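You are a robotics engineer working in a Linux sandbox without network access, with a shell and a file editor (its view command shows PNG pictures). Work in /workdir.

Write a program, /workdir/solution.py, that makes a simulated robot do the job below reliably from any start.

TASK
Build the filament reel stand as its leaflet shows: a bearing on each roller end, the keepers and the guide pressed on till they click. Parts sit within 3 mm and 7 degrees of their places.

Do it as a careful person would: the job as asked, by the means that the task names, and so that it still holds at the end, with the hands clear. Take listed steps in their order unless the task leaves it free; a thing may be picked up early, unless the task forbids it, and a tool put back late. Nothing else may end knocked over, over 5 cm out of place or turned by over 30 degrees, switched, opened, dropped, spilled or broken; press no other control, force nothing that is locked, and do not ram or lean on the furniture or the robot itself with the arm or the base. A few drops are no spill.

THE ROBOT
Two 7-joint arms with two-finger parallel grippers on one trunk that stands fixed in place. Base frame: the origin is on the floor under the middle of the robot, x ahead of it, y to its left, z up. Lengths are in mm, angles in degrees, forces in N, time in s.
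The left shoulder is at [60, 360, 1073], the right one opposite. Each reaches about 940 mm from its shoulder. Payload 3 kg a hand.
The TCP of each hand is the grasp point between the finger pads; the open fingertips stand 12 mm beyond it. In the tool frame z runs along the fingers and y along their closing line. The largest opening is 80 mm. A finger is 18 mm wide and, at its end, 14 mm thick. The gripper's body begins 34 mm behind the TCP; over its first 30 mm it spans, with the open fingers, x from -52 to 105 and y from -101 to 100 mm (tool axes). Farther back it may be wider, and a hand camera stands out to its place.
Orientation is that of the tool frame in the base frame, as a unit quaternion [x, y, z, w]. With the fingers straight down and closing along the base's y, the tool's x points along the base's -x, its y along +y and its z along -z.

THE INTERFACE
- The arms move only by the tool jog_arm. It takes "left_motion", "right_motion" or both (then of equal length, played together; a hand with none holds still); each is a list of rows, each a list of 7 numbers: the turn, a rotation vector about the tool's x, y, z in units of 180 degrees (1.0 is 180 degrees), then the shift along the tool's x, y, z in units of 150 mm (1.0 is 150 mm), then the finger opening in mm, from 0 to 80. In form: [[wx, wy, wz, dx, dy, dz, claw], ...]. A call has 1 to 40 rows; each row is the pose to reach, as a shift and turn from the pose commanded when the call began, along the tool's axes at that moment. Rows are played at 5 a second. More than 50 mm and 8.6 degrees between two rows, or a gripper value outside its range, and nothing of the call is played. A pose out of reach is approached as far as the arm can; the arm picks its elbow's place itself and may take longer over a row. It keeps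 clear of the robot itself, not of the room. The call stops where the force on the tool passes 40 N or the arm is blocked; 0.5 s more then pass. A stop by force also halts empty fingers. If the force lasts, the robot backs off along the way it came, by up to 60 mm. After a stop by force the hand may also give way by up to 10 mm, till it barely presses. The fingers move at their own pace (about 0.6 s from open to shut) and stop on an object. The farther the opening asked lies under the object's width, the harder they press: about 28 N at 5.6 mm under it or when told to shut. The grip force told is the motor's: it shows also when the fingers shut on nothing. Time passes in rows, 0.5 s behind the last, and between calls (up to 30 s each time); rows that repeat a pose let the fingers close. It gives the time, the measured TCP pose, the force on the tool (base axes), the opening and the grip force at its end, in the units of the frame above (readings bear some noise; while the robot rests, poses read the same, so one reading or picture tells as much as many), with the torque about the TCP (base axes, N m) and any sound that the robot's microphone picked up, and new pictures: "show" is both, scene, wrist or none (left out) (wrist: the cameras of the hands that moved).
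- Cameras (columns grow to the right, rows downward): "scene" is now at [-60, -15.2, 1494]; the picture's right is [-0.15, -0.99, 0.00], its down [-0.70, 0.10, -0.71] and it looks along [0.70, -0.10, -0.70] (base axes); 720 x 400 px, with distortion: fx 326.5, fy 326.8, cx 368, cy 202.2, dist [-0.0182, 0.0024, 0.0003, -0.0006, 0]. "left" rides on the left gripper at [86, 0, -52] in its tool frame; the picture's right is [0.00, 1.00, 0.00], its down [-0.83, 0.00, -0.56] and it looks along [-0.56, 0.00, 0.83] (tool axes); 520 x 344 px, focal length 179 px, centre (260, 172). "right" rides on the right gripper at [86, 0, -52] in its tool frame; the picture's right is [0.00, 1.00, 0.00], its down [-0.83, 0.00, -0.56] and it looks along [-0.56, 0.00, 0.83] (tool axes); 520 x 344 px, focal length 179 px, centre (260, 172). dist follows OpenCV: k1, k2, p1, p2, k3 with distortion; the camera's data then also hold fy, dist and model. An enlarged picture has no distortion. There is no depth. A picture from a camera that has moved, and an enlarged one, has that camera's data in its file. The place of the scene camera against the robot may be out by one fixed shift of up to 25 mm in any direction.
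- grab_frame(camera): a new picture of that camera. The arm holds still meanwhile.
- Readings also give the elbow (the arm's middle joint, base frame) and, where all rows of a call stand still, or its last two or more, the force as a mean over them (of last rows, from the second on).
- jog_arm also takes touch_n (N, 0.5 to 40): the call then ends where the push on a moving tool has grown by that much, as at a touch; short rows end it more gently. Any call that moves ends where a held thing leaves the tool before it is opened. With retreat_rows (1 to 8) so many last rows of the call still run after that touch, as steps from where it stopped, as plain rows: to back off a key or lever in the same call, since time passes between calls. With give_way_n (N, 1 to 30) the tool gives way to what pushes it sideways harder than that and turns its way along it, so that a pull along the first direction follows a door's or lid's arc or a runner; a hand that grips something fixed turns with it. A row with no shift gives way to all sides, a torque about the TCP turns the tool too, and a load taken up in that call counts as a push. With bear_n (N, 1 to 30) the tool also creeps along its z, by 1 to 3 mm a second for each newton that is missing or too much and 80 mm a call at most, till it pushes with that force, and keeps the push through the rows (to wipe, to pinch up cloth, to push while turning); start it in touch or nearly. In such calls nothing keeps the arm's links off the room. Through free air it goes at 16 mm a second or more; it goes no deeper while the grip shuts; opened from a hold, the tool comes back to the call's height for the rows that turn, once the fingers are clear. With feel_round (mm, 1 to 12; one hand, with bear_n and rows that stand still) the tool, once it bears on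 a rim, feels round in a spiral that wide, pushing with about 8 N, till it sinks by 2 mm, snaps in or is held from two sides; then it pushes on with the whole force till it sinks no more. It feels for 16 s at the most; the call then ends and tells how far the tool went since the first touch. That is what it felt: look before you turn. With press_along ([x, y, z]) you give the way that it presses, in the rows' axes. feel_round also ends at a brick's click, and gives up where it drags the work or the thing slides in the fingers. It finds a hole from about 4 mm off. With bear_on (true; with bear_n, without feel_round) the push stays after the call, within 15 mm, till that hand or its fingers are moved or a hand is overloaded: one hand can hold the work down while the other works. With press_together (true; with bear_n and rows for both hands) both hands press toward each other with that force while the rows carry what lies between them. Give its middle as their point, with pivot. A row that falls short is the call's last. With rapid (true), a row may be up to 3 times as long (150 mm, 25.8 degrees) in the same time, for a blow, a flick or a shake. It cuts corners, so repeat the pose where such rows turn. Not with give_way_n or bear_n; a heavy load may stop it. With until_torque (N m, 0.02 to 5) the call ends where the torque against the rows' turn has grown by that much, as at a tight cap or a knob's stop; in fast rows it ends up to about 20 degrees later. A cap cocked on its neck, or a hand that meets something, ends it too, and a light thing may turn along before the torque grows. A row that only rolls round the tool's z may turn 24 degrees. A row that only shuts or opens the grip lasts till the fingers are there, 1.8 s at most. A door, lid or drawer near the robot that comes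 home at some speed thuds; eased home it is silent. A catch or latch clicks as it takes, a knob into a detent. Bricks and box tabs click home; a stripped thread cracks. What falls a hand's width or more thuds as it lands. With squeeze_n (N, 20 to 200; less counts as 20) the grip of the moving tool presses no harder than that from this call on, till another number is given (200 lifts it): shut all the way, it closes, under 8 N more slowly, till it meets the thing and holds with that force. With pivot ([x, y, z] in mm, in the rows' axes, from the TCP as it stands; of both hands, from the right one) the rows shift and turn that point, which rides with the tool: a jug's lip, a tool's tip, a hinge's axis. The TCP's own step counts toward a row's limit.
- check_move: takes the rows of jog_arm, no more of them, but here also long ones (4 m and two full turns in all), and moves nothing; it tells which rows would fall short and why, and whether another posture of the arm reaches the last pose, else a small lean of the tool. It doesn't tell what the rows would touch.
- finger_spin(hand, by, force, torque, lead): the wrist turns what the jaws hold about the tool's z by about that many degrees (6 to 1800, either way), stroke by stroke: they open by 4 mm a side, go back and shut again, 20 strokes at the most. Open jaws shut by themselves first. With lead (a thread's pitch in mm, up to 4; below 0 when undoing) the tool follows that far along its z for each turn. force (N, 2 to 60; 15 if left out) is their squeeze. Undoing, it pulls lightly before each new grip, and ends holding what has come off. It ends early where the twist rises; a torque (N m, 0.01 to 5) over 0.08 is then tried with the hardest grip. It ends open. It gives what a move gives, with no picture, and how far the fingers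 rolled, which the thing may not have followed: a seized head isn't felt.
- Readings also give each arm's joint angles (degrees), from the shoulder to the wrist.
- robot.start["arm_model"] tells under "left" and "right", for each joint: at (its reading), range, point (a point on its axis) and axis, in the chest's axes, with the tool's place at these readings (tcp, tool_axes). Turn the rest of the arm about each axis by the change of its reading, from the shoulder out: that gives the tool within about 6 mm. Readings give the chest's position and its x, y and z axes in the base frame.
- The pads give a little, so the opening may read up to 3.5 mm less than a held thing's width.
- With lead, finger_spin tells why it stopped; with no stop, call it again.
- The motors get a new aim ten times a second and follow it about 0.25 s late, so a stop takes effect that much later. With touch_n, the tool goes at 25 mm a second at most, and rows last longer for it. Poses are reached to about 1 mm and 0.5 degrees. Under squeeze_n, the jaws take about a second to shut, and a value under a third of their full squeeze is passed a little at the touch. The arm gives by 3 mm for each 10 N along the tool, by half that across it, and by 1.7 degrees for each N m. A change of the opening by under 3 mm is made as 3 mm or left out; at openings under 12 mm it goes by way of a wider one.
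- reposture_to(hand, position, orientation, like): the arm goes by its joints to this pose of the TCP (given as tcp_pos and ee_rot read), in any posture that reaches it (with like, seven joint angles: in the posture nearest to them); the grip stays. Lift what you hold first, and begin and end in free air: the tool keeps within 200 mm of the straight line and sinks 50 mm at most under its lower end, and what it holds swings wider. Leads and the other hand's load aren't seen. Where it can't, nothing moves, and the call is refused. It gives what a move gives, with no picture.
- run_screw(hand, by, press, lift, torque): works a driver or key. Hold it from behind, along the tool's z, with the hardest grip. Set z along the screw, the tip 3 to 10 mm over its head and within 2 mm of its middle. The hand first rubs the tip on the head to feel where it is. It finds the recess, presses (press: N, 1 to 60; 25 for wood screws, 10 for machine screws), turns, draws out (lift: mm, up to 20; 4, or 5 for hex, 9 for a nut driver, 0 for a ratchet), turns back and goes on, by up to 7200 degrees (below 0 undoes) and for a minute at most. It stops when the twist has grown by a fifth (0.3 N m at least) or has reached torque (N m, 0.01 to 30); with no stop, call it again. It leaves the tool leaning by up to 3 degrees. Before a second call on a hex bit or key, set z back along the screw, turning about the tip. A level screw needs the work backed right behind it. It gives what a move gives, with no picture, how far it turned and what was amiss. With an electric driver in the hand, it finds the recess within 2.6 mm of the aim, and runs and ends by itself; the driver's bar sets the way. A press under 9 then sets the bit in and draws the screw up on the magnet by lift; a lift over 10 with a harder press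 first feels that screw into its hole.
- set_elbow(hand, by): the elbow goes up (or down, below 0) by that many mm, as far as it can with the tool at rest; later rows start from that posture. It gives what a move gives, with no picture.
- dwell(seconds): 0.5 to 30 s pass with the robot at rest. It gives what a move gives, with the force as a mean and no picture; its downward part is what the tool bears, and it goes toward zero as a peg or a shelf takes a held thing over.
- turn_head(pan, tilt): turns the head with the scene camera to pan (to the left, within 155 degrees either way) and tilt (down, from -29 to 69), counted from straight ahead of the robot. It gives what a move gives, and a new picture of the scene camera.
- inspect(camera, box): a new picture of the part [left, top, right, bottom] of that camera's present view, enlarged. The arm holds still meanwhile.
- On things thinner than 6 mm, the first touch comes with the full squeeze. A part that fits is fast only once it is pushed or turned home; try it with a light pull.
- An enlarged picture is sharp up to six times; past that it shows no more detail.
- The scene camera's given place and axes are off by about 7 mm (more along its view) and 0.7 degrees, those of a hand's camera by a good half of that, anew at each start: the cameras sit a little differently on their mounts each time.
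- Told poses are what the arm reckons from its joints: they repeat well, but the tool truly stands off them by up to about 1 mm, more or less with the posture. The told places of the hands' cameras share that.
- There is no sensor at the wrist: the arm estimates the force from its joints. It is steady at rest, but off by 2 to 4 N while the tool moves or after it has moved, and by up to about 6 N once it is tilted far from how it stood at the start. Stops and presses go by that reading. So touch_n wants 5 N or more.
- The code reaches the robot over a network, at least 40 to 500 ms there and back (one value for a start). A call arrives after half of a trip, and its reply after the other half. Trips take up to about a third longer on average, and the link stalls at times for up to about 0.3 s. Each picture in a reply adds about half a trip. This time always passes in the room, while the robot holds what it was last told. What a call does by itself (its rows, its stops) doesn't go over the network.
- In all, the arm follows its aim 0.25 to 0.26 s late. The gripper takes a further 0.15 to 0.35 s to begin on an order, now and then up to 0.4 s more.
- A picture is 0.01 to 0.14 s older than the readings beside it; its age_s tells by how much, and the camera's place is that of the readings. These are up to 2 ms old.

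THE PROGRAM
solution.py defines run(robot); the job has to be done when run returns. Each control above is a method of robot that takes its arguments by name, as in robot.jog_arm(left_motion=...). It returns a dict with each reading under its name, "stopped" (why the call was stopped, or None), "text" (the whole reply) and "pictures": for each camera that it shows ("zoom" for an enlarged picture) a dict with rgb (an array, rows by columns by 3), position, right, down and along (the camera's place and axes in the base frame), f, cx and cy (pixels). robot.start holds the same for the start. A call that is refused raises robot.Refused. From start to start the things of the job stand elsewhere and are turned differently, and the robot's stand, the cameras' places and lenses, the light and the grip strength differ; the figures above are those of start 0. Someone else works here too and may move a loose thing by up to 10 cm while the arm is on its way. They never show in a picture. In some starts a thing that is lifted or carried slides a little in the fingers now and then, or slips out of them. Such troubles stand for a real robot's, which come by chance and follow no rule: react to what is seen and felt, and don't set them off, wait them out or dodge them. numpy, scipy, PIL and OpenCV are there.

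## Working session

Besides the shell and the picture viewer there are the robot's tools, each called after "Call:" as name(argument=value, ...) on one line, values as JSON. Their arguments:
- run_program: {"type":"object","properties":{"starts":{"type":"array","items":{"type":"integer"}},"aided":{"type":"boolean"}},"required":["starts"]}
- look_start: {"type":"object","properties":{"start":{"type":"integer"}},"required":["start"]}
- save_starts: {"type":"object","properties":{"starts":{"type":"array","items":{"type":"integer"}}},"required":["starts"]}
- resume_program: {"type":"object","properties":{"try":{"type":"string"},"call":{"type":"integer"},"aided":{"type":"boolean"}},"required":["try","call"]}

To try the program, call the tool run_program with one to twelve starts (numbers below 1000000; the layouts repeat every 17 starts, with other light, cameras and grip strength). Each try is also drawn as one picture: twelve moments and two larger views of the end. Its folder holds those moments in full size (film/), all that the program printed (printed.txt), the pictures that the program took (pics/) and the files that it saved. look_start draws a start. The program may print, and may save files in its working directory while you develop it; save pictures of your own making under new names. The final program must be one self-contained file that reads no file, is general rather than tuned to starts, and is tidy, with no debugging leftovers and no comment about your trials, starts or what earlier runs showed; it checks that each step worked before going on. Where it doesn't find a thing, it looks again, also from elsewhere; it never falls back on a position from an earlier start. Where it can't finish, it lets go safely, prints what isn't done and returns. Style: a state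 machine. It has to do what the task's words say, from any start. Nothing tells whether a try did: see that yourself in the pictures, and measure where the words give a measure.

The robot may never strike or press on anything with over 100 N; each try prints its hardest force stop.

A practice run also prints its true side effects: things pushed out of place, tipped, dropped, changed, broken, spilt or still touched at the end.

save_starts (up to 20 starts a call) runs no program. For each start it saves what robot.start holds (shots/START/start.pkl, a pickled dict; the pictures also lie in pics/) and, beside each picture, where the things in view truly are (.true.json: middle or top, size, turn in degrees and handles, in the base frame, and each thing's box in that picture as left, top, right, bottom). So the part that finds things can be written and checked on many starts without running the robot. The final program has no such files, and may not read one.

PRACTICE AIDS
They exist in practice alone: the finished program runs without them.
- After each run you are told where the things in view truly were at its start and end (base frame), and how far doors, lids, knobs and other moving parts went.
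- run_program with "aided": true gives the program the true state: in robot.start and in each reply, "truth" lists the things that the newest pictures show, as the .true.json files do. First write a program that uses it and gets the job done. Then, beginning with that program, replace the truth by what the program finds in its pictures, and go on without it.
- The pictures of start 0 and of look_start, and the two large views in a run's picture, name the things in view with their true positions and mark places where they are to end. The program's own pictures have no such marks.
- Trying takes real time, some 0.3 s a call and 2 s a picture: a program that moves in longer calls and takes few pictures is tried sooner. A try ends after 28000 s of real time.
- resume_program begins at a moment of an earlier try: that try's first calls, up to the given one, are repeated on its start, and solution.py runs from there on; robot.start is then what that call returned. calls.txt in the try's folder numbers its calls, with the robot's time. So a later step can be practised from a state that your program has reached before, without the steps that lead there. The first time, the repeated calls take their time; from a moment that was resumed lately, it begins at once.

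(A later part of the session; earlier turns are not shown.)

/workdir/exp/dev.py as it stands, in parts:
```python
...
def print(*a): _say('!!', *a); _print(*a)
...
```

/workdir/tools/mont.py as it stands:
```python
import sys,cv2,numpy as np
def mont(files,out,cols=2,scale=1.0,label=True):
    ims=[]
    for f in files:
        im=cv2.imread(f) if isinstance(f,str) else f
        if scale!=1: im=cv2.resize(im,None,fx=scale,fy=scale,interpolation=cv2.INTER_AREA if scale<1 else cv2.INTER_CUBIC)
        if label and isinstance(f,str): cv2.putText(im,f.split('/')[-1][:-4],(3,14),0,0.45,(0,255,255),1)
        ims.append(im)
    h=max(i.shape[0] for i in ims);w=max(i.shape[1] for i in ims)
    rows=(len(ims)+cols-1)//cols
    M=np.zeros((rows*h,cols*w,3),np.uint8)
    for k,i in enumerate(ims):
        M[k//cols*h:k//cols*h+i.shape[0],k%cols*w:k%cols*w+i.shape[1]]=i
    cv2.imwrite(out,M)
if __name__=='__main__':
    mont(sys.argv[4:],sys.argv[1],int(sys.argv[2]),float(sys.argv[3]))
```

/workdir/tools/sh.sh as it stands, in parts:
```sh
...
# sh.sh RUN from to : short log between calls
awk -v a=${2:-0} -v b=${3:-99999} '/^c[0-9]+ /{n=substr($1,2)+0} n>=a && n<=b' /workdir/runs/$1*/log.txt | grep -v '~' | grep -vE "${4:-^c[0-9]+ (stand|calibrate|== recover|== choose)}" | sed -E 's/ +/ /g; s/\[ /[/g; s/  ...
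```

```bash
cd /workdir; cat src/c_parts.py src/d_view.py
```

```text
# ---------------------------------------------------------------- the parts of the kit

TABLE = 740.0
WORKPLACE = np.array([670.0, -110.0, TABLE])


def base_shape():
    """On its feet, the middle of the plate at the origin, the socket's tab toward +x."""
    def rounded(x, y, radius, quarters):
        signs = [(-1, -1), (1, -1), (1, 1), (-1, 1)]
        return [point for q in quarters
                for point in arc(signs[q][0] * (x - radius), signs[q][1] * (y - radius), radius,
                                 180 + 90 * q, 270 + 90 * q, 5)]

    def well(x, y, top):
        return loft([rectangle(x + wider, y + wider, z) for wider, z in
                     [(3.4, 7.9), (3.4, top), (1.3, top), (0, top - 3), (0, 7.92)]])

    outline = (rounded(88.1, 62.1, 6, (0, 1)) + [(88.1, -19)] + rounded(122, 19, 6, (1, 2))
               + [(88.1, 19)] + rounded(88.1, 62.1, 6, (2, 3)))
    faces = plate([outline, rounded(62.1, 24, 10, range(4))[::-1]], 2.3, 7.9)
    for y in (-48, 48):
        faces += placed(shift(y=y), well(80.5, 6.27, 17))
    return Shape(faces + placed(shift(106), well(7.36, 7.36, 22)))


def cheek_shape():
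    """Upright, with the bearing pockets toward +y."""
    def outline(half_width, height):
        points = [(-80, 0.1), (80, 0.1), (80, 39.9)]
        for x in (55, -55):
            points += [(x + half_width + 1.9, 39.9), (x + half_width, 36.9)]
            points += arc(x, height, half_width / np.cos(np.radians(15)), -15, -165, 6)
            points += [(x - half_width, 36.9), (x - half_width - 1.9, 39.9)]
        return points + [(-80, 39.9)]

    faces = slab(outline(6.27, 25.9), -5.95, -2.46) + slab(outline(11.26, 25.6), -2.45, 5.95)
    for x in (-22, 22):
        faces += placed(shift(x), lathe([(2.97, 39.9), (2.97, 45.75), (2, 47)], 16))
    return Shape(faces)


def roller_shape():
    half = [(14.05, 37), (17, 39.1), (17, 41.05), (5.7, 41.05), (5.7, 46.4), (3.9, 46.4),
            (3.9, 52.5), (2.75, 54)]
    return Shape(lathe([(radius, -z) for radius, z in half[::-1]] + half, 24))


def bearing_shape():
    half = [(10.9, 3.4), (9.5, 3.4), (9.5, 3.2), (6.15, 3.2), (6.15, 3.4), (4.15, 3.4)]
    lower = [(radius, -z) for radius, z in half[::-1]]
    return Shape(lathe(lower + half + lower[:1], 32, (False, False)))


def keeper_shape():
    """The underside between its holes at the origin, the tabs toward +y."""
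    holes = [arc(x, 0, 3.28, 360, 0, 17)[:-1] for x in (-22, 22)]
    faces = plate([[(-80, -6), (80, -6), (80, 9.27), (-80, 9.27)], *holes], 0, 8.5)
    for x in (-55, 55):
        faces += block((x - 12.1, x + 12.1), (6.4, 9.27), (-7.1, -0.01))
    return Shape(faces)


def post_shape():
    return Shape(loft([rectangle(half, half, z) for half, z in
                       [(7, 0), (7, 45.9), (4.05, 45.9), (4.05, 51.2), (3.1, 54)]]))


def guide_shape():
    """Upright, with the eyelet along x."""
    body = placed(turn(z=90), slab([(-9, 0), (9, 0)] + arc(0, 18.8, 9, 0, 180, 13), -9, 9))
    return Shape(body + placed(shift(z=19.2) @ turn(y=90), lathe([(3.55, -9.9), (3.55, 9.9)], 16)))


def roller_board_shape():
    faces = block((-130, 130), (-68, 68), (0, 10))
    for x, y in itertools.product((-105, -50), (-32, 32)):
        faces += placed(shift(x, y), lathe([(7, 10), (7, 18), (3.7, 18), (3.7, 24)], 12))
    for x, y in itertools.product((37, 87), (-35, 35)):
        faces += block((x - 4, x + 4), (y - 20, y + 20), (10, 24))
    return Shape(faces)


def keeper_board_shape():
    faces = block((-88, 88), (-42, 42), (0, 10))
    for x, y in itertools.product((-36, 36), (-24, 24)):
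        faces += block((x - 5, x + 5), (y - 6, y + 6), (10, 20.5))
    return Shape(faces)


@dataclass(eq=False)
class Grasp:
    """The tool's pose in a part's frame, and the ways in which closing fingers may tip the part.

    Not every grasp that moves a part can also seat it.
    """
    pose: np.ndarray
    width: float
    cost: float
    tips: tuple = ()
    seats: bool = True
    on_edges: bool = False
    by_corner: bool = False


def fan(frame, width, tilts, cost=0.0, depth=None, **traits):
    """Grasps that close along the frame's y and lean about it, away from its z.

    The TCP lies on the frame's origin; with a depth, the fingertips end that far under it instead.
    """
    grasps = []
    for tilt in tilts:
        tool = DOWN @ turn(y=tilt)
        if depth is not None:
            tool = shift(z=-depth - apply(tool, [(-8.8, 0, 12), (8.8, 0, 12)])[:, 2].min()) @ tool
        grasps.append(Grasp(frame @ tool, width, cost + abs(tilt) / 30, **traits))
    return grasps


def corner_fan(height, width, tilts):
    """Leaning grasps with the lower corners of the pads at this height; the first is the best."""
    return [Grasp(shift(z=height) @ DOWN @ turn(y=tilt) @ shift(8.5, 0, -11.3), width,
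                  abs(tilt - tilts[0]) / 5, by_corner=True) for tilt in tilts]


@dataclass(eq=False)
class Kind:
    """A sort of part.

    twins: the turns that leave it looking the same; stances: the turns in which it can be stood on
    the table, the usual one first; tumbles: further turns in which it may come to lie; perch: the
    height of its origin on its board; entry: how deep it goes home; press: the force this takes.
    """
    name: str
    shape: Shape
    colour: str = ""
    twins: list = field(default_factory=lambda: [turn()])
    stances: list = field(default_factory=lambda: [turn()])
    tumbles: list = field(default_factory=list)
    grasps: list = field(default_factory=list)
    perch: float = 0.0
    entry: float = 0.0
    press: float = 0.0
    clicks: bool = False

    @property
    def is_round(self):
        return len(self.twins) > 4

    @property
    def size(self):
        return self.shape.high - self.shape.low

    def lying(self, pose, floor=TABLE):
        return shift(z=floor - apply(pose, self.shape.vertices)[:, 2].min()) @ pose


HALF_TURNS = [turn(), turn(z=180)]
QUARTER_TURNS = [turn(z=z) for z in range(0, 360, 90)]
ALL_ROUND = [turn(z=z) @ turn(x=x) for x in (0, 180) for z in range(0, 360, 15)]
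UPRIGHT_OR_ON_END = [turn(), turn(y=90), turn(y=-90)]
ROLLED = [turn(x=x) for x in range(30, 360, 30)]
CORNER_BITE = 2.4
SEAL = circles([9.47, 6.13], 3.3)
PIN_TIP = circles([2.75], 3.6)

BASE = Kind("base", base_shape(), "plain")
CHEEK = Kind("cheek", cheek_shape(), "blue", stances=UPRIGHT_OR_ON_END, tumbles=ROLLED,
             entry=9, press=10)
ROLLER = Kind("roller", roller_shape(), "plain", ALL_ROUND, [turn(y=90)], [turn(y=70)],
              perch=30, entry=30)
BEARING = Kind("bearing", bearing_shape(), "plain", ALL_ROUND, [turn(), turn(y=30)],
               [turn(y=y) for y in (30, 60, 90)], perch=21.5)
KEEPER = Kind("keeper", keeper_shape(), "orange", stances=UPRIGHT_OR_ON_END, tumbles=ROLLED,
              perch=20.5, entry=7.1, press=30, clicks=True)
POST = Kind("post", post_shape(), "blue", QUARTER_TURNS, entry=14, press=10,
            tumbles=[turn(y=y) for y in (90, 65, 115)])
GUIDE = Kind("guide", guide_shape(), "orange", HALF_TURNS, entry=8, press=26, clicks=True,
             tumbles=[turn(x=90), turn(y=87), turn(x=55), turn(y=55)])
ROLLER_BOARD = Kind("roller board", roller_board_shape())
KEEPER_BOARD = Kind("keeper board", keeper_board_shape())

# Grasps for parts that stand as usual.
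LEANS = (0, 10, -10, 20, -20, 30, -30, 40, 50)
TIPS = tuple(shift(z=35) @ turn(x=x) @ shift(z=-35) for x in (10, -10, 17, -17, 24, -24))
for half_turn in HALF_TURNS:
    for along in (0, -34, 34):
        CHEEK.grasps += fan(shift(along, 0, 35) @ half_turn, 12, LEANS, abs(along) / 20, tips=TIPS)
    for across in (-48, 48):
        BASE.grasps += fan(shift(0, across, 17) @ half_turn, 19.3, LEANS, 1, depth=6.5)
    for along in (0, -12, 12):
        KEEPER.grasps += fan(shift(along, 1.6, 8.5) @ half_turn, 15.3, LEANS, abs(along) / 6, 5.7)
for along, above in itertools.product((0, -18, 18), (3, 7.5)):
    ROLLER.grasps += fan(turn(y=-90) @ shift(along, 0, above), 28, LEANS, abs(along) / 9 + above - 3)
POST.grasps += fan(shift(z=41), 14, LEANS + (60,))
GUIDE.grasps += fan(shift(z=14), 18, LEANS, depth=11.5)
GUIDE.grasps += fan(shift(z=14) @ turn(z=90), 18.5, LEANS, 1.5, depth=11.5)
BEARING.grasps += corner_fan(3.5 - CORNER_BITE, 22, (55, 50, 60))

# Grasps for parts that have tumbled, stand on end, or are turned awkwardly.
for half_turn in HALF_TURNS:
    for roll, along, depth in itertools.product((90, -90), (0, 35, -35, 73), (3.5, 0.5)):
        CHEEK.grasps += fan(shift(z=20) @ turn(x=roll) @ half_turn @ shift(along), 40, LEANS,
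                            abs(along) / 40 + 3.5 - depth, depth, seats=False)
    for roll, width, depth in ((0, 15.3, 2), (180, 15.3, 2), (90, 8.5, 4), (-90, 8.5, 4),
                               (-30, 17.5, 4.5)):
        for along in (0, 32, -32):
            KEEPER.grasps += fan(shift(0, 1.6, 4.25) @ turn(x=roll) @ half_turn @ shift(along),
                                 width, LEANS, 1 + abs(along) / 40, depth, on_edges=roll == -30,
                                 seats=roll == -30 and not along)
    CHEEK.grasps += fan(half_turn @ shift(72, 0, 31), 12, (45, 55), seats=False)
    KEEPER.grasps += fan(shift(y=1.6) @ half_turn @ shift(70), 15.3, (42, 50), depth=2, seats=False)
for twist in (20, -20, 45):
    POST.grasps += fan(shift(z=41) @ turn(z=twist), 19, LEANS + (60,), 1,
                       seats=False, on_edges=True)
    for quarter_turn in QUARTER_TURNS[:2]:
        GUIDE.grasps += fan(shift(z=14) @ quarter_turn @ turn(z=twist), 24, LEANS, 1, depth=9,
                            seats=False, on_edges=True)
for lean, half_turn in itertools.product(LEANS, HALF_TURNS):
    toward_top = bool(lean * half_turn[0, 0] >= 30)
    POST.grasps += fan(shift(z=39) @ turn(y=-90) @ half_turn, 14, [lean], 1, 4.5, seats=toward_top)
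    for quarter_turn, width in zip(QUARTER_TURNS, (18, 19)):
        GUIDE.grasps += fan(shift(z=14) @ quarter_turn @ turn(y=-90) @ half_turn, width, [lean],
                            1, 6.5, seats=toward_top)
BEARING.grasps += fan(turn(), 22, LEANS, depth=1.6, seats=False)

# Where the shut fingertips can bear: on top of a part, and on the face of a seated bearing.
TOP = Kind("top", None, twins=[turn(z=z) for z in range(0, 360, 30)],
           grasps=fan(turn(), 0, (0, 25, -25, 40, 55), depth=0))
FACE = Kind("face", None, twins=QUARTER_TURNS, grasps=corner_fan(3.5, 0, (75, 82, 65, 55)))

# The leaflet's steps: a kind of part, and its places in the base's frame.
STEPS = [
    (CHEEK, [side @ shift(0, 48, 8) for side in HALF_TURNS]),
    (ROLLER, [shift(x, 0, 33.6) @ turn(z=90) @ turn(y=90) for x in (-55, 55)]),
    (BEARING, [side @ shift(x, 50.4, 33.6) @ turn(z=90) @ turn(y=90)
               for side in HALF_TURNS for x in (-55, 55)]),
    (KEEPER, [side @ shift(0, 48, 48) for side in HALF_TURNS]),
    (POST, [shift(106, 0, 8)]),
    (GUIDE, [shift(106, 0, 54)]),
]
COUNTS = {BASE: 1, **{kind: len(seats) for kind, seats in STEPS}}

# Where the boards carry their parts.
PERCHES = {
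    ROLLER_BOARD: {BEARING: [(x, y) for x in (-105, -50) for y in (-32, 32)],
                   ROLLER: [(62, -35), (62, 35)]},
    KEEPER_BOARD: {KEEPER: [(0, -24), (0, 24)]},
}


# ---------------------------------------------------------------- fitting shapes to pictures

def find_edges(rgb):
    """The places (to a fraction of a pixel) and the normals of a picture's edges."""
    smooth = cv2.GaussianBlur(rgb.astype(np.float32), (0, 0), 1.0)
    gx, gy = cv2.Scharr(smooth, -1, 1, 0) / 32, cv2.Scharr(smooth, -1, 0, 1) / 32
    xx, xy, yy = (gx * gx).mean(2), (gx * gy).mean(2), (gy * gy).mean(2)
    slope = np.sqrt((xx + yy) / 2 + np.hypot((xx - yy) / 2, xy))
    angle = 0.5 * np.arctan2(2 * xy, xx - yy)
    normal = np.dstack([np.cos(angle), np.sin(angle)])
    grid = np.dstack(np.meshgrid(*map(np.arange, slope.shape[::-1]))).astype(np.float32)
    ahead, behind = (cv2.remap(slope, grid + way * normal, None, cv2.INTER_LINEAR)
                     for way in (1, -1))
    contrast = slope / np.sqrt(smooth.mean(2) + 40)
    peak = (slope > ahead) & (slope >= behind) & (contrast > max(0.08, 2.6 * np.median(contrast)))
    peak[:2] = peak[-2:] = peak[:, :2] = peak[:, -2:] = False
    offset = 0.5 * (behind - ahead)[peak] / (behind - 2 * slope + ahead - 1e-6)[peak]
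    return grid[peak] + offset[:, None] * normal[peak], normal[peak]


def grown(mask, margin):
    """The mask grown by so many pixels, or shrunk where the margin is below zero."""
    disc = cv2.getStructuringElement(cv2.MORPH_ELLIPSE, (2 * abs(int(margin)) + 1,) * 2)
    return (cv2.dilate if margin > 0 else cv2.erode)(mask.astype(np.uint8), disc) > 0


def blobs(mask, least):
    """The connected patches of a mask that have at least so many pixels, the largest first."""
    _, labels, stats, _ = cv2.connectedComponentsWithStats(mask.astype(np.uint8))
    return [labels == i for i in np.argsort(-stats[:, 4]) if i and stats[i, 4] >= least]


def edge_keys(spots, normals):
    """Coordinates in which edges are close only where they also run the same way."""
    x, y = normals.T
    return np.c_[spots, 4 * (x * x - y * y), 8 * x * y]


def sectors(normals):
    return np.arctan2(normals[:, 1], normals[:, 0]) * 8 / np.pi % 8


class View:
    """A picture with its camera's pose, and the (shape, pose) pairs that may hide things in it."""

    def __init__(self, picture, pose, covers=()):
        self.rgb, self.pose, self.covers = picture["rgb"], pose, list(covers)
        self.eye, self.focal = place_of(pose), picture["f"]
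        self.centre = np.array([picture["cx"], picture["cy"]]) - 0.5
        self.size = np.array(self.rgb.shape[1::-1])
        self.grid = np.dstack(np.meshgrid(*map(np.arange, self.size)))
        logs = np.log(cv2.GaussianBlur(self.rgb.astype(np.float32), (0, 0), 0.8) + 6)
        self.tints = logs[..., [0, 2]] - logs[..., [1]]
        spots, normals = find_edges(self.rgb)
        self.spots, self.normals = np.vstack([spots, (0, 0)]), np.vstack([normals, (1, 0)])
        self.tree = cKDTree(edge_keys(self.spots, self.normals))
        self.gaps = np.array([self.gap_map(sector) for sector in range(8)])

    def gap_map(self, sector):
        """For each pixel, the distance to the next edge that runs this way."""
        alike = np.abs((sectors(self.normals) - sector + 4) % 8 - 4) < 1
        free = np.ones(self.rgb.shape[:2], np.uint8)
        free[tuple(self.spots[alike].round().astype(int).T[::-1])] = 0
        return cv2.distanceTransform(free, cv2.DIST_L2, 3)

    def pixels(self, points):
        local = apply(inverse(self.pose), points)
        return self.centre + self.focal * local[..., :2] / np.maximum(local[..., 2:], 1.0)

    def rays(self, pixels):
        flat = (np.asarray(pixels, float) - self.centre) / self.focal
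        return np.concatenate([flat, np.ones_like(flat[..., :1])], -1) @ self.pose[:3, :3].T

    def on_level(self, pixels, z):
        rays = self.rays(pixels)
        return self.eye + rays * (z - self.eye[2]) / np.minimum(rays[..., 2:], -1e-3)

    def frames(self, points):
        pixels = self.pixels(points)
        return ((pixels > 2) & (pixels < self.size - 3)).all(-1)

    def shows(self, points, covers=()):
        """Which of the points are in the picture and not hidden."""
        seen = self.frames(points)
        for shape, pose in [*covers, *self.covers]:
            back = inverse(pose)
            seen[seen] = ~shape.hides(apply(back, self.eye), apply(back, points[seen]))
        return seen

    def silhouette(self, solids, margin=0):
        """The pixels that these (shape, pose) pairs cover, grown by a margin."""
        mask = np.zeros(self.rgb.shape[:2], np.uint8)
        for shape, pose in solids:
            pixels = (8 * self.pixels(apply(pose, shape.tails))).astype(np.int32)
            for face in shape.faces:
                *loops, pixels = np.split(pixels, np.cumsum([len(loop) for loop in face]))
                cv2.fillPoly(mask, loops, 1, shift=3)
        return grown(mask, margin)

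    def hull(self, pixels):
        outline = cv2.convexHull(np.clip(pixels, -5000, 5000).astype(np.int32))
        return cv2.fillConvexPoly(np.zeros(self.rgb.shape[:2], np.uint8), outline, 1) > 0

    def painted(self, colour, wood):
        """The pixels of a colour, judged against the wood's tint. Plain is white, grey or black."""
        red, blue = np.moveaxis(self.tints - wood, -1, 0)
        cool = 0.87 * blue - 0.5 * red
        return {"orange": red > 0.2, "blue": cool > 0.52, "plain": np.abs(cool - 0.35) < 0.17,
                "wood": (red < 0.2) & (cool < 0.18)}[colour]

    def read(self, image, points):
        """The values of an image of this view's size where these points lie."""
        pixels = np.clip(self.pixels(points) + 0.5, 0, self.size - 1).astype(int)
        return image[pixels[..., 1], pixels[..., 0]]


class Outline:
    """The edge points of a shape that a view should show, in the shape's own frame."""

    def __init__(self, view, shape, pose, covers, count):
        self.view = view
        points, ways = shape.edge_points(apply(inverse(pose), view.eye), 2.5 / view.focal)
        inside = np.flatnonzero(view.frames(apply(pose, points)))
        tried = inside[::max(1, len(inside) // (2 * count))]
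        seen = tried[view.shows(apply(pose, points[tried]), [(shape, pose), *covers])]
        self.pixel_length = 2.5 * len(seen) * len(inside) / max(1, len(tried))
        self.points, self.ways = points[seen], ways[seen]
        self.sectors = sectors(self.drawn(pose)[1]).round().astype(int) % 8
        self.weights = np.bincount(self.sectors, minlength=8)[self.sectors] ** -0.5
        self.weights /= max(self.weights.sum(), 1e-9)

    def drawn(self, pose):
        pixels = self.view.pixels(apply(pose, self.points))
        run = unit(self.view.pixels(apply(pose, self.points + 0.1 * self.ways)) - pixels)
        return pixels, run[:, ::-1] * (-1, 1)

    def misfits(self, poses, reach):
        """For many poses at once, how far the outline lies from edges: 0 on them, 1 beyond reach."""
        view = self.view
        local = (inverse(view.pose) @ poses)[:, :3].astype(np.float32)
        local = local @ np.c_[self.points, np.ones(len(self.points))].T.astype(np.float32)
        scale = np.float32(view.focal) / np.maximum(local[:, 2], 1)
        column, row = (np.clip(local[:, i] * scale + np.float32(view.centre[i] + 0.5),
                               0, view.size[i] - 1).astype(np.int32) for i in (0, 1))
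        return np.minimum(view.gaps[self.sectors, row, column], reach) @ self.weights / reach

    def matched(self, pose, frame):
        """Each point's signed distance to its edge, and how a step in the frame changes that."""
        view = self.view
        pixels, normals = self.drawn(pose)
        nearest = view.tree.query(edge_keys(pixels, normals))[1]
        offsets = view.spots[nearest] - pixels
        gaps = (offsets * normals).sum(1)
        astray = (np.abs((view.normals[nearest] * normals).sum(1)) < 0.9)
        gaps[astray | (length(offsets) > 1.3 * np.abs(gaps) + 1.5)] = 1e3
        points = apply(pose, self.points)
        depth = np.maximum((points - view.eye) @ view.pose[:3, 2], 1.0)
        pull = np.c_[normals * view.focal, -(normals * (pixels - view.centre)).sum(1)]
        pull = pull / depth[:, None] @ view.pose[:3, :3].T @ frame[:3, :3]
        return gaps, np.c_[pull, np.radians(np.cross(apply(inverse(frame), points), pull))]


class Fit:
    """Seeks a rigid thing near a guess, in one or more (view, shape) sights.

    The spread gives the guess's doubt as shifts along and turns about the axes of the frame.
    The score is the share of the outline that was found as edges.
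    """

    def __init__(self, sights, guess, spread, frame=None, covers=(), effort=12000):
        self.guess, self.spread = guess, np.array(spread, float)
        self.frame = shift(*place_of(guess)) if frame is None else frame
        self.pose, self.score, self.merit, self.stray = guess, 0.0, 0.0, 0.0
        if not self.trace(sights, covers, 70):
            return
        starts, reach = self.search(effort)
        steps = [self.refine(start, np.geomspace(1.5 * reach, 2, 7)) for start in starts]
        step = max(steps, key=lambda step: self.support(step) - self.penalty(step))
        self.pose = self.posed(step)
        if self.trace(sights, covers, 350):
            step = self.refine(step, (3, 2.5, 2, 2, 2))
            self.pose, self.score = self.posed(step), self.support(step)
            self.merit, self.stray = self.score - self.penalty(step), length(step / self.spread)

    def trace(self, sights, covers, count):
        outlines = [Outline(view, shape, self.pose, covers, count) for view, shape in sights]
        self.outlines = [outline for outline in outlines if outline.pixel_length > 30]
        self.pixel_length = sum(outline.pixel_length for outline in self.outlines)
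        return bool(self.outlines)

    def posed(self, steps):
        moves = np.broadcast_to(np.eye(4), steps.shape[:-1] + (4, 4)).copy()
        moves[..., :3, :3] = Rotation.from_rotvec(steps[..., 3:], degrees=True).as_matrix()
        moves[..., :3, 3] = steps[..., :3]
        return self.frame @ moves @ inverse(self.frame) @ self.guess

    def penalty(self, steps):
        return 0.004 * length(steps / self.spread) ** 2

    def matched(self, step):
        pose, frame = self.posed(step), self.frame @ shift(*step[:3])
        gaps, rates = zip(*[outline.matched(pose, frame) for outline in self.outlines])
        weights = np.concatenate([outline.weights for outline in self.outlines])
        return np.concatenate(gaps), np.vstack(rates) * self.spread, weights / weights.sum()

    def search(self, effort):
        """The most promising steps on a grid over the whole spread, and the grid's width."""
        _, rates, weights = self.matched(np.zeros(6))
        _, sways, ways = np.linalg.svd(rates * np.sqrt(weights)[:, None], full_matrices=False)
        pitch = 1.5
        while np.prod(2 * np.round(2.7 * sways / pitch) + 1) > 2 * effort:
            pitch *= 1.1
        ticks = [np.arange(-n, n + 1) for n in np.round(2.7 * sways / pitch)]
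        cells = np.stack(np.meshgrid(*ticks), -1).reshape(-1, 6)
        cells = cells[length(cells * pitch / (sways + 1e-9)) < 3.4]
        steps = cells * pitch / (sways + 1e-9) @ ways * self.spread
        reach, poses = max(3.0, 1.6 * pitch), self.posed(steps)
        costs = np.mean([outline.misfits(poses, reach) for outline in self.outlines], 0)
        costs += self.penalty(steps)
        starts = []
        while len(starts) < 3 + effort // 2000 and costs.min() < np.inf:
            best = costs.argmin()
            starts.append(steps[best])
            costs[length(cells - cells[best]) < 1.8] = np.inf
        return starts, reach

    def refine(self, step, gates):
        for gate in gates:
            gaps, rates, weights = self.matched(step)
            weights = weights * np.maximum(1 - (gaps / gate) ** 2, 0) ** 2 * 250 / gate ** 2
            pull = rates.T @ (weights * gaps) - step / self.spread
            step = step + np.linalg.solve(rates.T * weights @ rates + np.eye(6), pull) * self.spread
        return step

    def support(self, step):
        gaps, _, weights = self.matched(step)
        return float(np.maximum(1 - (gaps / 2) ** 2, 0) @ weights)
```

```bash
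cd /workdir; ls runs/038_start115/pics | head -5; ls runs/038_start115/pics | wc -l; cat tools/ov.py; cat tools/tape.py; python - <<'E'
import pickle, cv2, numpy as np
t=pickle.load(open('runs/038_start115/tape.pkl','rb'))
ims=[]
for c in (207,216,218,220):
    n,kw,r=t[c]
    print(c,n,kw, r['pictures']['zoom']['position'], r['pictures']['zoom']['along'])
    ims.append(cv2.cvtColor(cv2.imdecode(r['pictures']['zoom']['rgb'],1),cv2.COLOR_RGB2BGR))
cv2.imwrite('view/a.png',np.vstack([np.hstack(ims[:2]),np.hstack(ims[2:])]))
E
```

```text
000_left.json
000_left.png
000_right.json
000_right.png
000_scene.json
282
import sys
sys.path.insert(0,'/workdir/tools')
from mont import mont
import glob
d=sorted(glob.glob('/workdir/runs/'+sys.argv[1]+'*'))[0] if not sys.argv[1].startswith('/') else sys.argv[1]
mont([f'{d}/o{int(n):03d}.jpg' for n in sys.argv[4:]],'/workdir/view/a.png',int(sys.argv[2]),float(sys.argv[3]),False)
import pickle,sys,numpy as np
np.set_printoptions(precision=1,suppress=True,linewidth=200)
import glob
d=sorted(glob.glob('/workdir/runs/'+sys.argv[1]+'*'))[0]
T=pickle.load(open(d+'/tape.pkl','rb'))
for i in range(int(sys.argv[2]),int(sys.argv[3])+1):
    n,k,r=T[i]
    side=k.get('hand') or k.get('camera') or ('left' if 'left_motion' in k else 'right')
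    if isinstance(r,str): print(i,n,{a:np.array(b).round(2) if not isinstance(b,str) else b for a,b in k.items()},r);continue
    if n=='inspect': print(i,n);continue
    m=k.get(side+'_motion')
    print(i,n[:4],side[0],f'{len(m)}r {np.array(m[-1])*[180,180,180,150,150,150,1]}' if m else '',{a:b for a,b in k.items() if a in('touch_n','bear_n')},np.array(r[side+'_tcp_pos']),'F',np.array(r[side+'_wrist_force']),'w',r[side+'_opening'],r[side+'_finger_force'],'j',np.array(r[side+'_joint angles']).round().astype(int),(r['stopped'] or '')[:60])
207 inspect {'camera': 'right', 'box': [206, 210, 317, 283]} [606.8 148.5 887.1] [ 0.4156  0.1184 -0.9018]
216 inspect {'camera': 'right', 'box': [73, 107, 353, 292]} [ 619.4 -282.9  838.6] [ 0.0066  0.9001 -0.4356]
218 inspect {'camera': 'right', 'box': [207, 196, 315, 267]} [ 621.5 -272.7  799. ] [ 0.0068  0.8991 -0.4375]
220 inspect {'camera': 'right', 'box': [218, 213, 304, 270]} [ 621.4 -270.9  783.4] [ 0.0079  0.8992 -0.4377]
```

View /workdir/view/a.png

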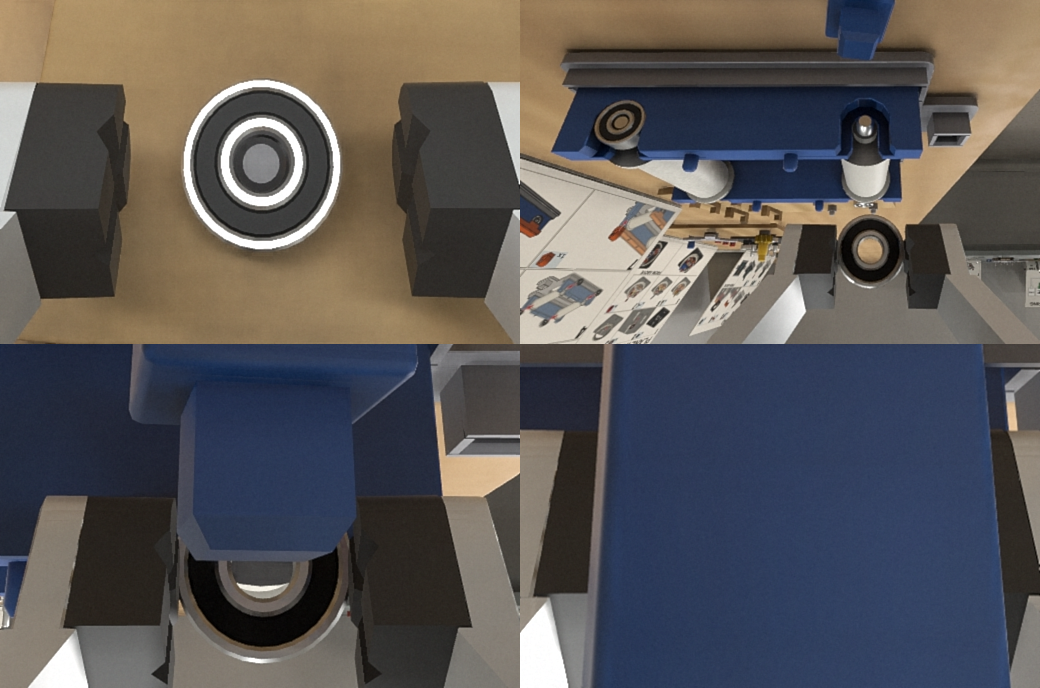

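```bash
cd /workdir; grep -v '~' runs/038_start115/log.txt | grep -B32 -A16 'keeper does not go' | sed -E 's/ +/ /g; s/\[ /[/g; s/ m[0-9.]+ / /; s/( -?0\.){3,} ?\]/]/' | cut -c1-140; echo; cat runs/038_start113/printed.txt; grep -v '~' runs/038_start113/log.txt | grep -B22 -A12 'does not sit' | sed -E 's/ +/ /g; s/\[ /[/g; s/ m[0-9.]+ / /; s/( -?0\.){3,} ?\]/]/' | cut -c1-140
```

```text
c484 load keeper #250 s0.90 at[705.5 -136. 808.3] d[-0.02 0.02 -0.04 0.01 0.01 -0. ]
c484 stand #251 s0.40 at[694. -111.3 739.8] d[-0.15 0.88 -0.14 -0.05 0.03 -0.09]
c484 stand #252 s0.61 at[696.6 -114.1 740. ] d[3.56 -1.46 -0.03 -0.01 0.01 1.33]
c486 touch 2.15 804.72
c487 heard: snap
c487 pressed 803.42 True
c492 stand #253 s0.72 at[696.6 -113.3 740. ] d[3.72 -0.5 0.02 -0.04 -0.03 1.69]
c492 sits keeper #254 s0.88 at[720. -156. 788.5] d[0.29 -0.66 0.51 0.04 0.26 -0.25]
c492 == choose t733
c492 == make_ready t733
c500 stand #255 s0.79 at[696.1 -113. 740.5] d[2.26 -1.29 0.57 -0.1 0.04 1.57]
c506 stand #256 s0.68 at[697.3 -114.7 740.2] d[1.1 -1.66 0.21 -0.03 -0.02 0.01]
c506 sits bearing #257 s0.87 at[721.4 -44.3 773.6] d[0.18 -0.24 -0.18 0.28 0.17 -0.06]
c508 stand #258 s0.82 at[696.1 -114.3 740.3] d[-0. -1.25 0.32 -0.1 0.04 -0.05]
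c514 stand #259 s0.68 at[697.3 -115.4 739.9] d[1.19 -1.12 0.03 0.03 0.12 0.04]
c514 sits bearing #260 s0.86 at[624.9 -97.6 773.7] d[-0. 0. 0.07 0.2 0.15 0.12]
c514 == take keeper right at[646. -399. 775.] lean0 cost0.7 seat[-0. -48. 48.] t770
c520 locate keeper #261 s0.89 at[643.9 -402.4 760.5] d[-1.04 -1.54 -0.02 -0. -0. -0.01]
c524 closed 14.4
c524 == fit t786
c527 load keeper #262 s0.88 at[673.8 -70.8 824.9] d[0.54 -0. 2.03 0.01 0.21 0. ]
c527 stand #263 s0.66 at[697.6 -114.2 740.6] d[1.43 0.05 0.62 0.05 -0.06 0.18]
c529 load keeper #264 s0.93 at[684.6 -92.4 809.2] d[-0.04 -0.01 0.21 -0. -0.14 -0.02]
c529 stand #265 s0.40 at[697.9 -115.7 740.3] d[0.41 -1.4 0.23 -0.04 -0.03 -0.11]
c529 stand #266 s0.47 at[699.1 -117.9 740.2] d[1.33 -3.83 0.15 -0.03 -0.07 0.25]
c531 touch 7.89 813.08
c534 touch 7.89 813.08
c537 touch 7.79 812.98
c540 touch 7.69 812.88
c543 touch 7.79 812.98
c546 touch 7.89 813.08
c549 touch 7.99 813.18
!! Setback: the keeper does not go home
c550 == recover t818
c551 == make_ready t819
c551 == fit t819
c554 load keeper #267 s0.91 at[674.4 -72.1 827.7] d[0.02 0.02 -0.13 -0. 0.03 -0. ]
c554 stand #268 s0.60 at[698.2 -114.6 740.3] d[0.66 -0.49 0.33 0.02 -0.02 0.15]
c556 load keeper #269 s0.90 at[685.5 -92.3 808.3] d[-0.04 0.02 0.04 0. -0.01 -0.04]
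c556 stand #270 s0.42 at[697.6 -114.2 740.1] d[-0.54 0.49 0.07 -0.03 0. -0.09]
c556 stand #271 s0.60 at[697.4 -114.1 740. ] d[-0.64 0.6 -0.02 -0.02 0.03 -0.15]
c558 touch 2.25 807.18
c559 heard: snap
c559 pressed 805.58 True
c564 stand #272 s0.69 at[697.9 -115.2 740. ] d[-0.03 -0.38 -0.04 0.01 -0.03 -0.35]
c564 sits keeper #273 s0.88 at[674.1 -71.7 788.6] d[-0.73 1.32 0.68 -0.68 -0.1 0.19]
c564 == choose t836
c564 == make_ready t836
c564 == take post right at[623. -226. 781.] lean0 cost0.1 seat[106. 0. 8.] t836

Setback: the bearing does not sit in its place
Setback: the bearing left the left hand
Setback: the keeper left the right hand
The stand is built.
real 1111s cpu 55s
c102 touch 0.99 777.53
c106 stand #101 s0.65 at[675.7 -91.4 740.2] d[0.07 -0.35 0.13 0.01 0.06 -0.01]
c106 sits roller #102 s0.80 at[731.2 -89.5 774.4] d[0.48 -0.05 0.67 -0.03 -0.04 -0.1 ]
c106 == choose t179
c106 == make_ready t179
c106 == take bearing right at[700. 122. 776.] lean55 cost3.4 seat[-55. -50.4 33.6] t179
c112 locate bearing #103 s0.68 at[700.6 126.2 761.5] d[-0.95 -0.33 0.01 0. 0. -0.06]
c115 felt 0.95
c118 locate bearing #104 s0.73 at[701.4 125.8 761.5] d[0.79 -0.4 0.03 -0. -0. -2.35]
c120 closed 20.4
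c121 == fit t207
c127 load bearing #105 s0.82 at[622.5 -164.2 837.9] d[-1.38]
c127 stand #106 s0.73 at[675.9 -89.9 740.6] d[0.31 1.05 0.57 -0.05 0.02 -0.38]
c129 load bearing #107 s0.79 at[623. -155.4 790. ] d[-0.09 -0.15]
c129 pin #108 s0.77 at[622.8 -141.9 774.7] d[0.5 -0.32 0.04]
c131 load bearing #109 s0.68 at[622.6 -152.5 775.4] d[-0.01 0.21]
c131 pin #110 s0.80 at[622.6 -142. 774.6] d[-0.12 0.14 0.07]
c133 load bearing #111 s0.69 at[623.2 -144.9 775.4] d[-0. -0.01]
c133 pin #112 s0.85 at[623.1 -142. 775.2] d[0.58 -0.5 0.1]
c133 miss 0.0 [0.22 0.02 2.84] [0.8 -0.48 2.93]
c142 stand #113 s0.73 at[675.8 -89.3 741.2] d[-0.79 1.18 1.12 0.05 -0.05 -0.7 ]
c142 sits bearing #114 s0.21 at[621.7 -140.7 774.8] d[0.06 -0.03 0.05 -0. -0.04 0.08]
!! Setback: the bearing does not sit in its place
c142 == recover t241
c147 == survey t249
c151 stand #115 s0.69 at[676.7 -89.2 740. ] d[0.75 0.52 0.04 -0.01 0.02 -0.65]
c156 spot bearing 1.73 0.77 [621.5 -160.74 748.06] [-0.45 0.14 0.88]
c156 == choose t263
c156 == make_ready t263
c156 == take bearing right at[645. 128. 776.] lean55 cost3.6 seat[-55. -50.4 33.6] t263
c159 locate bearing #127 s0.62 at[645.7 130.8 761.5] d[-1.03 -0.83 0.02 -0. -0. 0.47]
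c162 felt 0.84
c165 locate bearing #128 s0.71 at[646.6 131. 761.5] d[0.85 0.2 0.02 0. -0. 3.66]
c167 closed 20.7
c168 == fit t288
```

```bash
cd /workdir; for r in 109 113 114 116; do echo == $r; grep -v '~' runs/038_start$r/log.txt | grep -B4 -A3 'bearing left the' | sed -E 's/ +/ /g; s/\[ /[/g; s/ m[0-9.]+ / /; s/( -?0\.){3,} ?\]/]/' | cut -c1-140; done
```

```text
== 109
c167 closed 20.3
c168 == fit t266
c170 heard: thud
c170 STOP stopped (right hand): the held thing left the tool; the commanded pose is now the measured one
!! Setback: the bearing left the right hand
c170 == recover t269
c175 == survey t275
c179 stand #117 s0.70 at[666.6 -63.9 740. ] d[-0.38 0.71 0.01 0. 0.02 0.12]
== 113
c244 locate bearing #163 s0.54 at[651.9 196. 761.8] d[0.28 0.28 -0. 0. 0. 1.8 ]
c247 closed 20.5
c248 == fit t418
c250 STOP stopped (left hand): the held thing left the tool; the commanded pose is now the measured one
!! Setback: the bearing left the left hand
c250 == recover t422
c255 == survey t430
c260 stand #164 s0.69 at[676.9 -89.3 740. ] d[0.92 -0.98 -0.04 0.03 0.01 -0.19]
== 114
c198 locate bearing #130 s0.71 at[662.7 105.4 761.5] d[0.16 -0.25 0.02 0. 0. 0.45]
c200 closed 20.9
c201 == fit t302
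c202 STOP stopped in row 5 (right hand): the held thing left the tool; the commanded pose is now the measured one
!! Setback: the bearing left the right hand
c202 == recover t304
c207 == survey t310
c211 stand #131 s0.68 at[721.4 -95.9 740. ] d[0.18 -0.5 0.02 0.02 0.04 -0.14]
== 116
c203 locate bearing #174 s0.73 at[671.2 131.3 761.5] d[0.07 -0.35 0.03 -0. 0. 2.65]
c206 closed 20.2
c207 == fit t339
c208 STOP stopped in row 5 (left hand): the held thing left the tool; the commanded pose is now the measured one
!! Setback: the bearing left the left hand
c208 == recover t341
c213 == survey t347
c218 stand #175 s0.75 at[685.2 -127.4 740. ] d[-1.96 -0.81 -0.03 -0.04 0.02 0.12]
```

```bash
cd /workdir; python tools/tape.py 038_start113 130 142; python tools/tape.py 038_start113 176 190; python tools/ov.py 038_start113 3 0.8 109 110 111 112 113 114; cat tools/again.py
```

```text
130 jog_ r 3r [ 0.   0.   0.   6.2 -0.2 13.7 17. ] {} [ 624.4 -167.   780.6] F [-0.9 -0.1  0.1] w 20.4 22.0 j [  12   36    2  114   62   39 -131] 
131 inspect
132 jog_ r 9r [ 0.  -0.   0.  -6.7 -0.2  4.9 17. ] {} [ 624.9 -159.8  780.3] F [-1.5 -2.5 -1.2] w 20.4 22.4 j [  12   37    2  114   62   38 -130] 
133 inspect
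134 jog_ r 2r [ 0.   0.   0.  -0.9  0.1  0.7 17. ] {} [ 624.2 -157.8  780.6] F [-0.2 -1.2 -0.5] w 20.4 22.5 j [  13   37    2  114   62   38 -130] 
135 jog_ r 4r [ 0.   0.   0.   0.   0.   0.  29.5] {} [ 624.1 -157.5  780.3] F [-0.5 -0.7  0.1] w 29.2 0.0 j [  13   37    2  114   61   38 -130] 
136 jog_ r 4r [ 0.   0.   0.   3.1  0.  -2.2 29.5] {} [ 624.6 -161.4  780.1] F [-1.5  1.7  0.2] w 29.2 0.0 j [  12   37    2  114   61   39 -130] 
137 jog_ r 2r [-0.   0.   0.   5.3  0.1 -1.9 29.5] {'touch_n': 11} [ 624.5 -166.1  777.9] F [-2.7  0.8  0.5] w 29.2 0.1 j [  12   37    2  114   61   39 -130] 
138 jog_ r 1r [0. 0. 0. 0. 0. 0. 0.] {} [ 624.5 -166.   778. ] F [-2.8  0.7  0.6] w 0.0 28.2 j [  12   37    2  114   61   39 -130] 
139 jog_ r 6r [ 0.   0.   0.  -7.5  0.   5.3  0. ] {'touch_n': 11} [ 624.9 -157.6  778.4] F [-1.6 -1.3  0.2] w 0.0 28.0 j [  12   37    2  114   61   38 -130] 
140 jog_ r 8r [ 0.  -0.   0.   8.4 -0.  -5.9  0. ] {} [ 624.8 -167.6  778.4] F [-1.4  0.2 -0.1] w 0.0 28.6 j [  12   37    2  114   61   39 -130] 
141 jog_ r 3r [  0.    0.    0.  -14.    0.  -32.3  60. ] {} [ 624.8 -175.3  812.7] F [-0.2 -0.2 -1.7] w 60.5 0.1 j [  12   32    1  116   59   40 -128] 
142 inspect
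176 inspect
177 jog_ r 3r [ 0.   0.   0.   6.5 -0.5 13.4 17. ] {} [ 623.4 -164.6  779. ] F [-1.3  0.4 -0.2] w 20.4 20.9 j [  13   37    1  114   62   38 -130] 
178 inspect
179 jog_ r 9r [-0.  -0.  -0.  -6.8 -0.1  4.7 17. ] {} [ 623.3 -157.   779.1] F [-1.7 -3.2 -0.1] w 20.4 20.6 j [  13   37    2  114   62   38 -130] 
180 inspect
181 jog_ r 2r [ 0.   0.   0.  -0.9  0.   0.6 17. ] {} [ 623.4 -156.3  779.5] F [-1.9 -2.8 -0.6] w 20.4 21.5 j [  13   37    2  114   62   38 -130] 
182 jog_ r 4r [ 0.   0.   0.   0.   0.   0.  29.5] {} [ 623.3 -155.5  778.8] F [-1.  -1.3  0.3] w 29.2 0.1 j [  13   37    2  114   62   38 -130] 
183 jog_ r 4r [ 0.   0.   0.   3.1  0.  -2.2 29.5] {} [ 623.5 -159.   779.8] F [-1.5 -0.1  0.6] w 29.2 0.0 j [  13   37    2  114   62   38 -130] 
184 jog_ r 2r [-0.   0.   0.   4.7 -0.1 -2.7 29.5] {'touch_n': 11} [ 623.5 -164.   778.9] F [-1.1  1.8  0.5] w 29.2 0.1 j [  13   37    2  114   62   38 -130] 
185 jog_ r 1r [0. 0. 0. 0. 0. 0. 0.] {} [ 623.6 -163.9  778.9] F [-1.2  1.9  0.5] w 0.0 28.9 j [  13   37    2  114   62   38 -130] 
186 jog_ r 6r [ 0.   0.   0.  -7.5  0.   5.3  0. ] {'touch_n': 11} [ 623.3 -155.6  779.4] F [ 0.2 -1.   0.6] w 0.0 28.5 j [  13   37    2  114   62   38 -130] 
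187 jog_ r 7r [-0.  -0.  -0.   8.4 -0.  -5.9  0. ] {} [ 623.1 -165.2  778.6] F [-2.   0.3  0.4] w 0.0 28.7 j [  12   37    2  114   62   38 -130] 
188 jog_ r 3r [  0.    0.    0.  -14.    0.  -32.3  60. ] {} [ 623.2 -172.1  813.6] F [-1.9 -1.3 -0.5] w 59.5 0.0 j [  12   32    1  117   59   40 -128] 
189 inspect
190 jog_ r 2r [  0.    0.    0.  -16.    0.  -22.9  60. ] {} [ 623.5 -172.4  841.3] F [-2.6 -0.6 -0.9] w 59.5 0.0 j [  12   28    0  118   57   42 -125] 
"""again.py RUN from to : solution.py that repeats calls from+1..to with the truth after each"""
import pickle,sys,glob
t=pickle.load(open(sorted(glob.glob('/workdir/runs/'+sys.argv[1]+'*'))[0]+'/tape.pkl','rb'))
a,b=int(sys.argv[2]),int(sys.argv[3])
calls=[(i,t[i][0],t[i][1]) for i in range(a+1,b+1) if t[i][0]!='inspect' and not isinstance(t[i][2],str)]
open('/workdir/solution.py','w').write('CALLS='+repr(calls)+'''
def run(robot):
    last={}
    for i,n,k in [(0,'dwell',dict(seconds=0.5))]+CALLS:
        getattr(robot,n)(**k)
        out=[]
        for cam in ('scene','left','right'):
            for t in robot.grab_frame(camera=cam).get('truth',[]):
                if any(w in t['name'] for w in ('reel','cheek','sealed')):
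                    v=(t['name'].split()[-1],tuple(t['centre']),t['yaw'])
                    if v not in last: last[v]=1;out.append(v)
        print(i,str(out).replace('.0','').replace("'",''))
''')
print('resume at',a-sum(isinstance(x[2],str) for x in t[1:a+1]))
```

View /workdir/view/a.png

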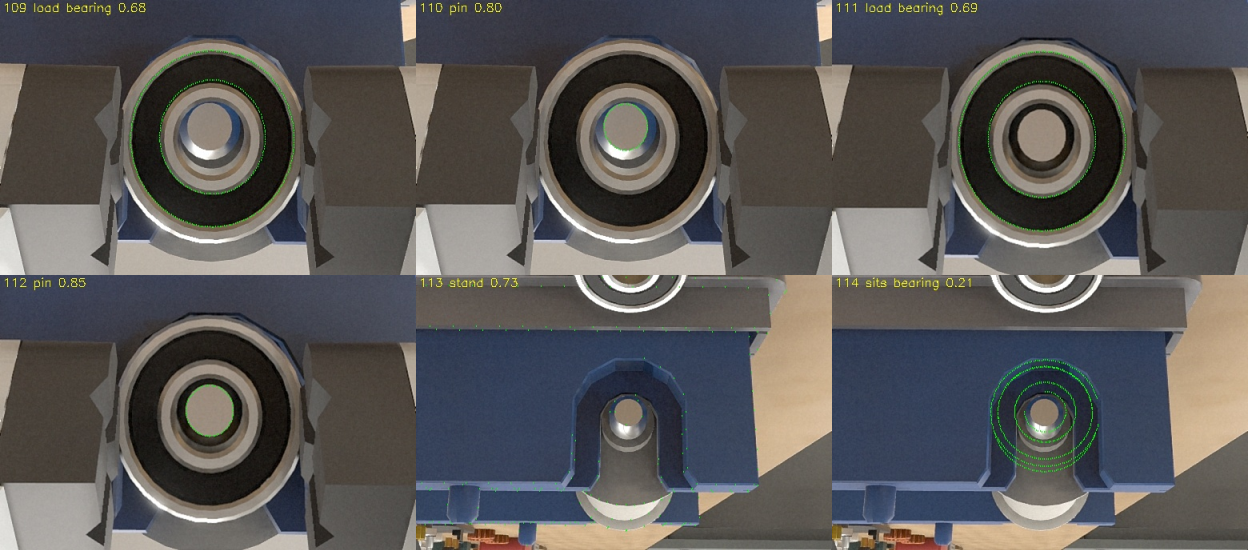

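```bash
cd /workdir; python tools/again.py 038_start113 131 141
```

```text
resume at 131
```

Call:
resume_program(try="038_start113", call=131, aided=true)

```text
start 113: the program ran to its end; ended at 257 s after 40 calls; force stops 0; side effects: none; picture: runs/039_start113/film.png
truly, at the start (base frame, mm): reel stand base middle [694.0, -91.0, 751.0], turned 2.0 degrees; side cheek middle [848.0, -116.0, 764.0], turned -85.0 degrees; side cheek middle [641.0, -216.0, 764.0], turned -11.0 degrees; reel roller middle [819.0, 183.0, 770.0], turned -95.0 degrees; black-sealed bearing middle [653.0, 195.0, 761.0], turned -95.0 degrees; black-sealed bearing middle [647.0, 131.0, 761.0], turned -95.0 degrees; reel roller middle [813.0, 113.0, 770.0], turned -95.0 degrees; black-sealed bearing middle [707.0, 190.0, 761.0], turned -95.0 degrees; black-sealed bearing middle [702.0, 126.0, 761.0], turned -95.0 degrees; guide post middle [555.0, -348.0, 767.0], turned -77.0 degrees; bearing keeper middle [739.0, -315.0, 761.0], turned -6.0 degrees; bearing keeper middle [734.0, -363.0, 761.0], turned -6.0 degrees; filament guide middle [769.0, -183.0, 754.0], turned 86.0 degrees; roller parts board middle [754.0, 154.0, 752.0], turned -95.0 degrees; keeper board middle [737.0, -341.0, 750.0], turned -96.0 degrees; sun gear middle [827.0, 408.0, 780.0], turned -90.0 degrees
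truly, at the end (base frame, mm): reel stand base middle [694.0, -90.0, 751.0], turned 1.0 degrees; side cheek middle [677.0, -42.0, 772.0], turned 1.0 degrees; side cheek middle [679.0, -138.0, 771.0], turned -179.0 degrees; reel roller middle [623.0, -90.0, 774.0], turned 1.0 degrees; black-sealed bearing middle [653.0, 195.0, 761.0], turned -95.0 degrees; black-sealed bearing middle [647.0, 131.0, 761.0], turned -95.0 degrees; reel roller middle [733.0, -87.0, 774.0], turned -179.0 degrees; black-sealed bearing middle [707.0, 190.0, 761.0], turned -95.0 degrees; black-sealed bearing middle [624.0, -142.0, 773.0], turned -179.0 degrees; guide post middle [555.0, -348.0, 767.0], turned -77.0 degrees; bearing keeper middle [739.0, -315.0, 761.0], turned -6.0 degrees; bearing keeper middle [734.0, -363.0, 761.0], turned -6.0 degrees; filament guide middle [769.0, -183.0, 754.0], turned 86.0 degrees; keeper board middle [737.0, -341.0, 750.0], turned -96.0 degrees; roller parts board middle [754.0, 154.0, 752.0], turned -95.0 degrees; reel stand leaflet middle [1035.0, -147.0, 873.0], turned -95.0 degrees
0 [(base, (694, -91, 751), 2), (cheek, (676, -43, 771), 2), (cheek, (679, -139, 771), -178), (roller, (623, -94, 774), 2), (bearing, (653, 195, 761), -95), (bearing, (647, 131, 761), -95), (roller, (733, -90, 774), -178), (bearing, (707, 190, 761), -95), (bearing, (624, -153, 775), 169), (leaflet, (1035, -147, 873), -95)]
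132 [(cheek, (676, -43, 772), 2), (cheek, (679, -138, 772), -178), (roller, (623, -92, 774), 2), (roller, (732, -88, 774), -178), (bearing, (624, -145, 774), 169)]
134 [(base, (694, -90, 751), 1), (cheek, (676, -42, 772), 1), (cheek, (679, -137, 772), -179), (roller, (623, -90, 774), 2), (roller, (733, -88, 774), -179), (bearing, (625, -144, 775), 169)]
135 [(roller, (623, -90, 774), 1), (roller, (733, -87, 774), -179), (bearing, (624, -143, 774), 168)]
136 [(cheek, (679, -138, 771), -179), (bearing, (624, -145, 773), -179)]
137 []
138 []
139 [(bearing, (624, -141, 774), 165), (cheek, (677, -42, 772), 1)]
140 [(bearing, (624, -142, 773), -179)]
141 []
```

```bash
cd /workdir; cat > solution.py <<'E'
def run(robot):
    def show(r,tag):
        print(tag,[(t['name'].split()[-1],t['centre'],t.get('size')) for t in r.get('truth',[]) if 'sealed' in t['name'] and t['centre'][1]<0 or 'roller'==t['name'].split()[-1] and t['centre'][0]<680])
    show(robot.start,'s')
    for i in range(4):
        show(robot.grab_frame(camera='right'),i)
        robot.dwell(seconds=1.5)
E
```

```text
(no output)
```

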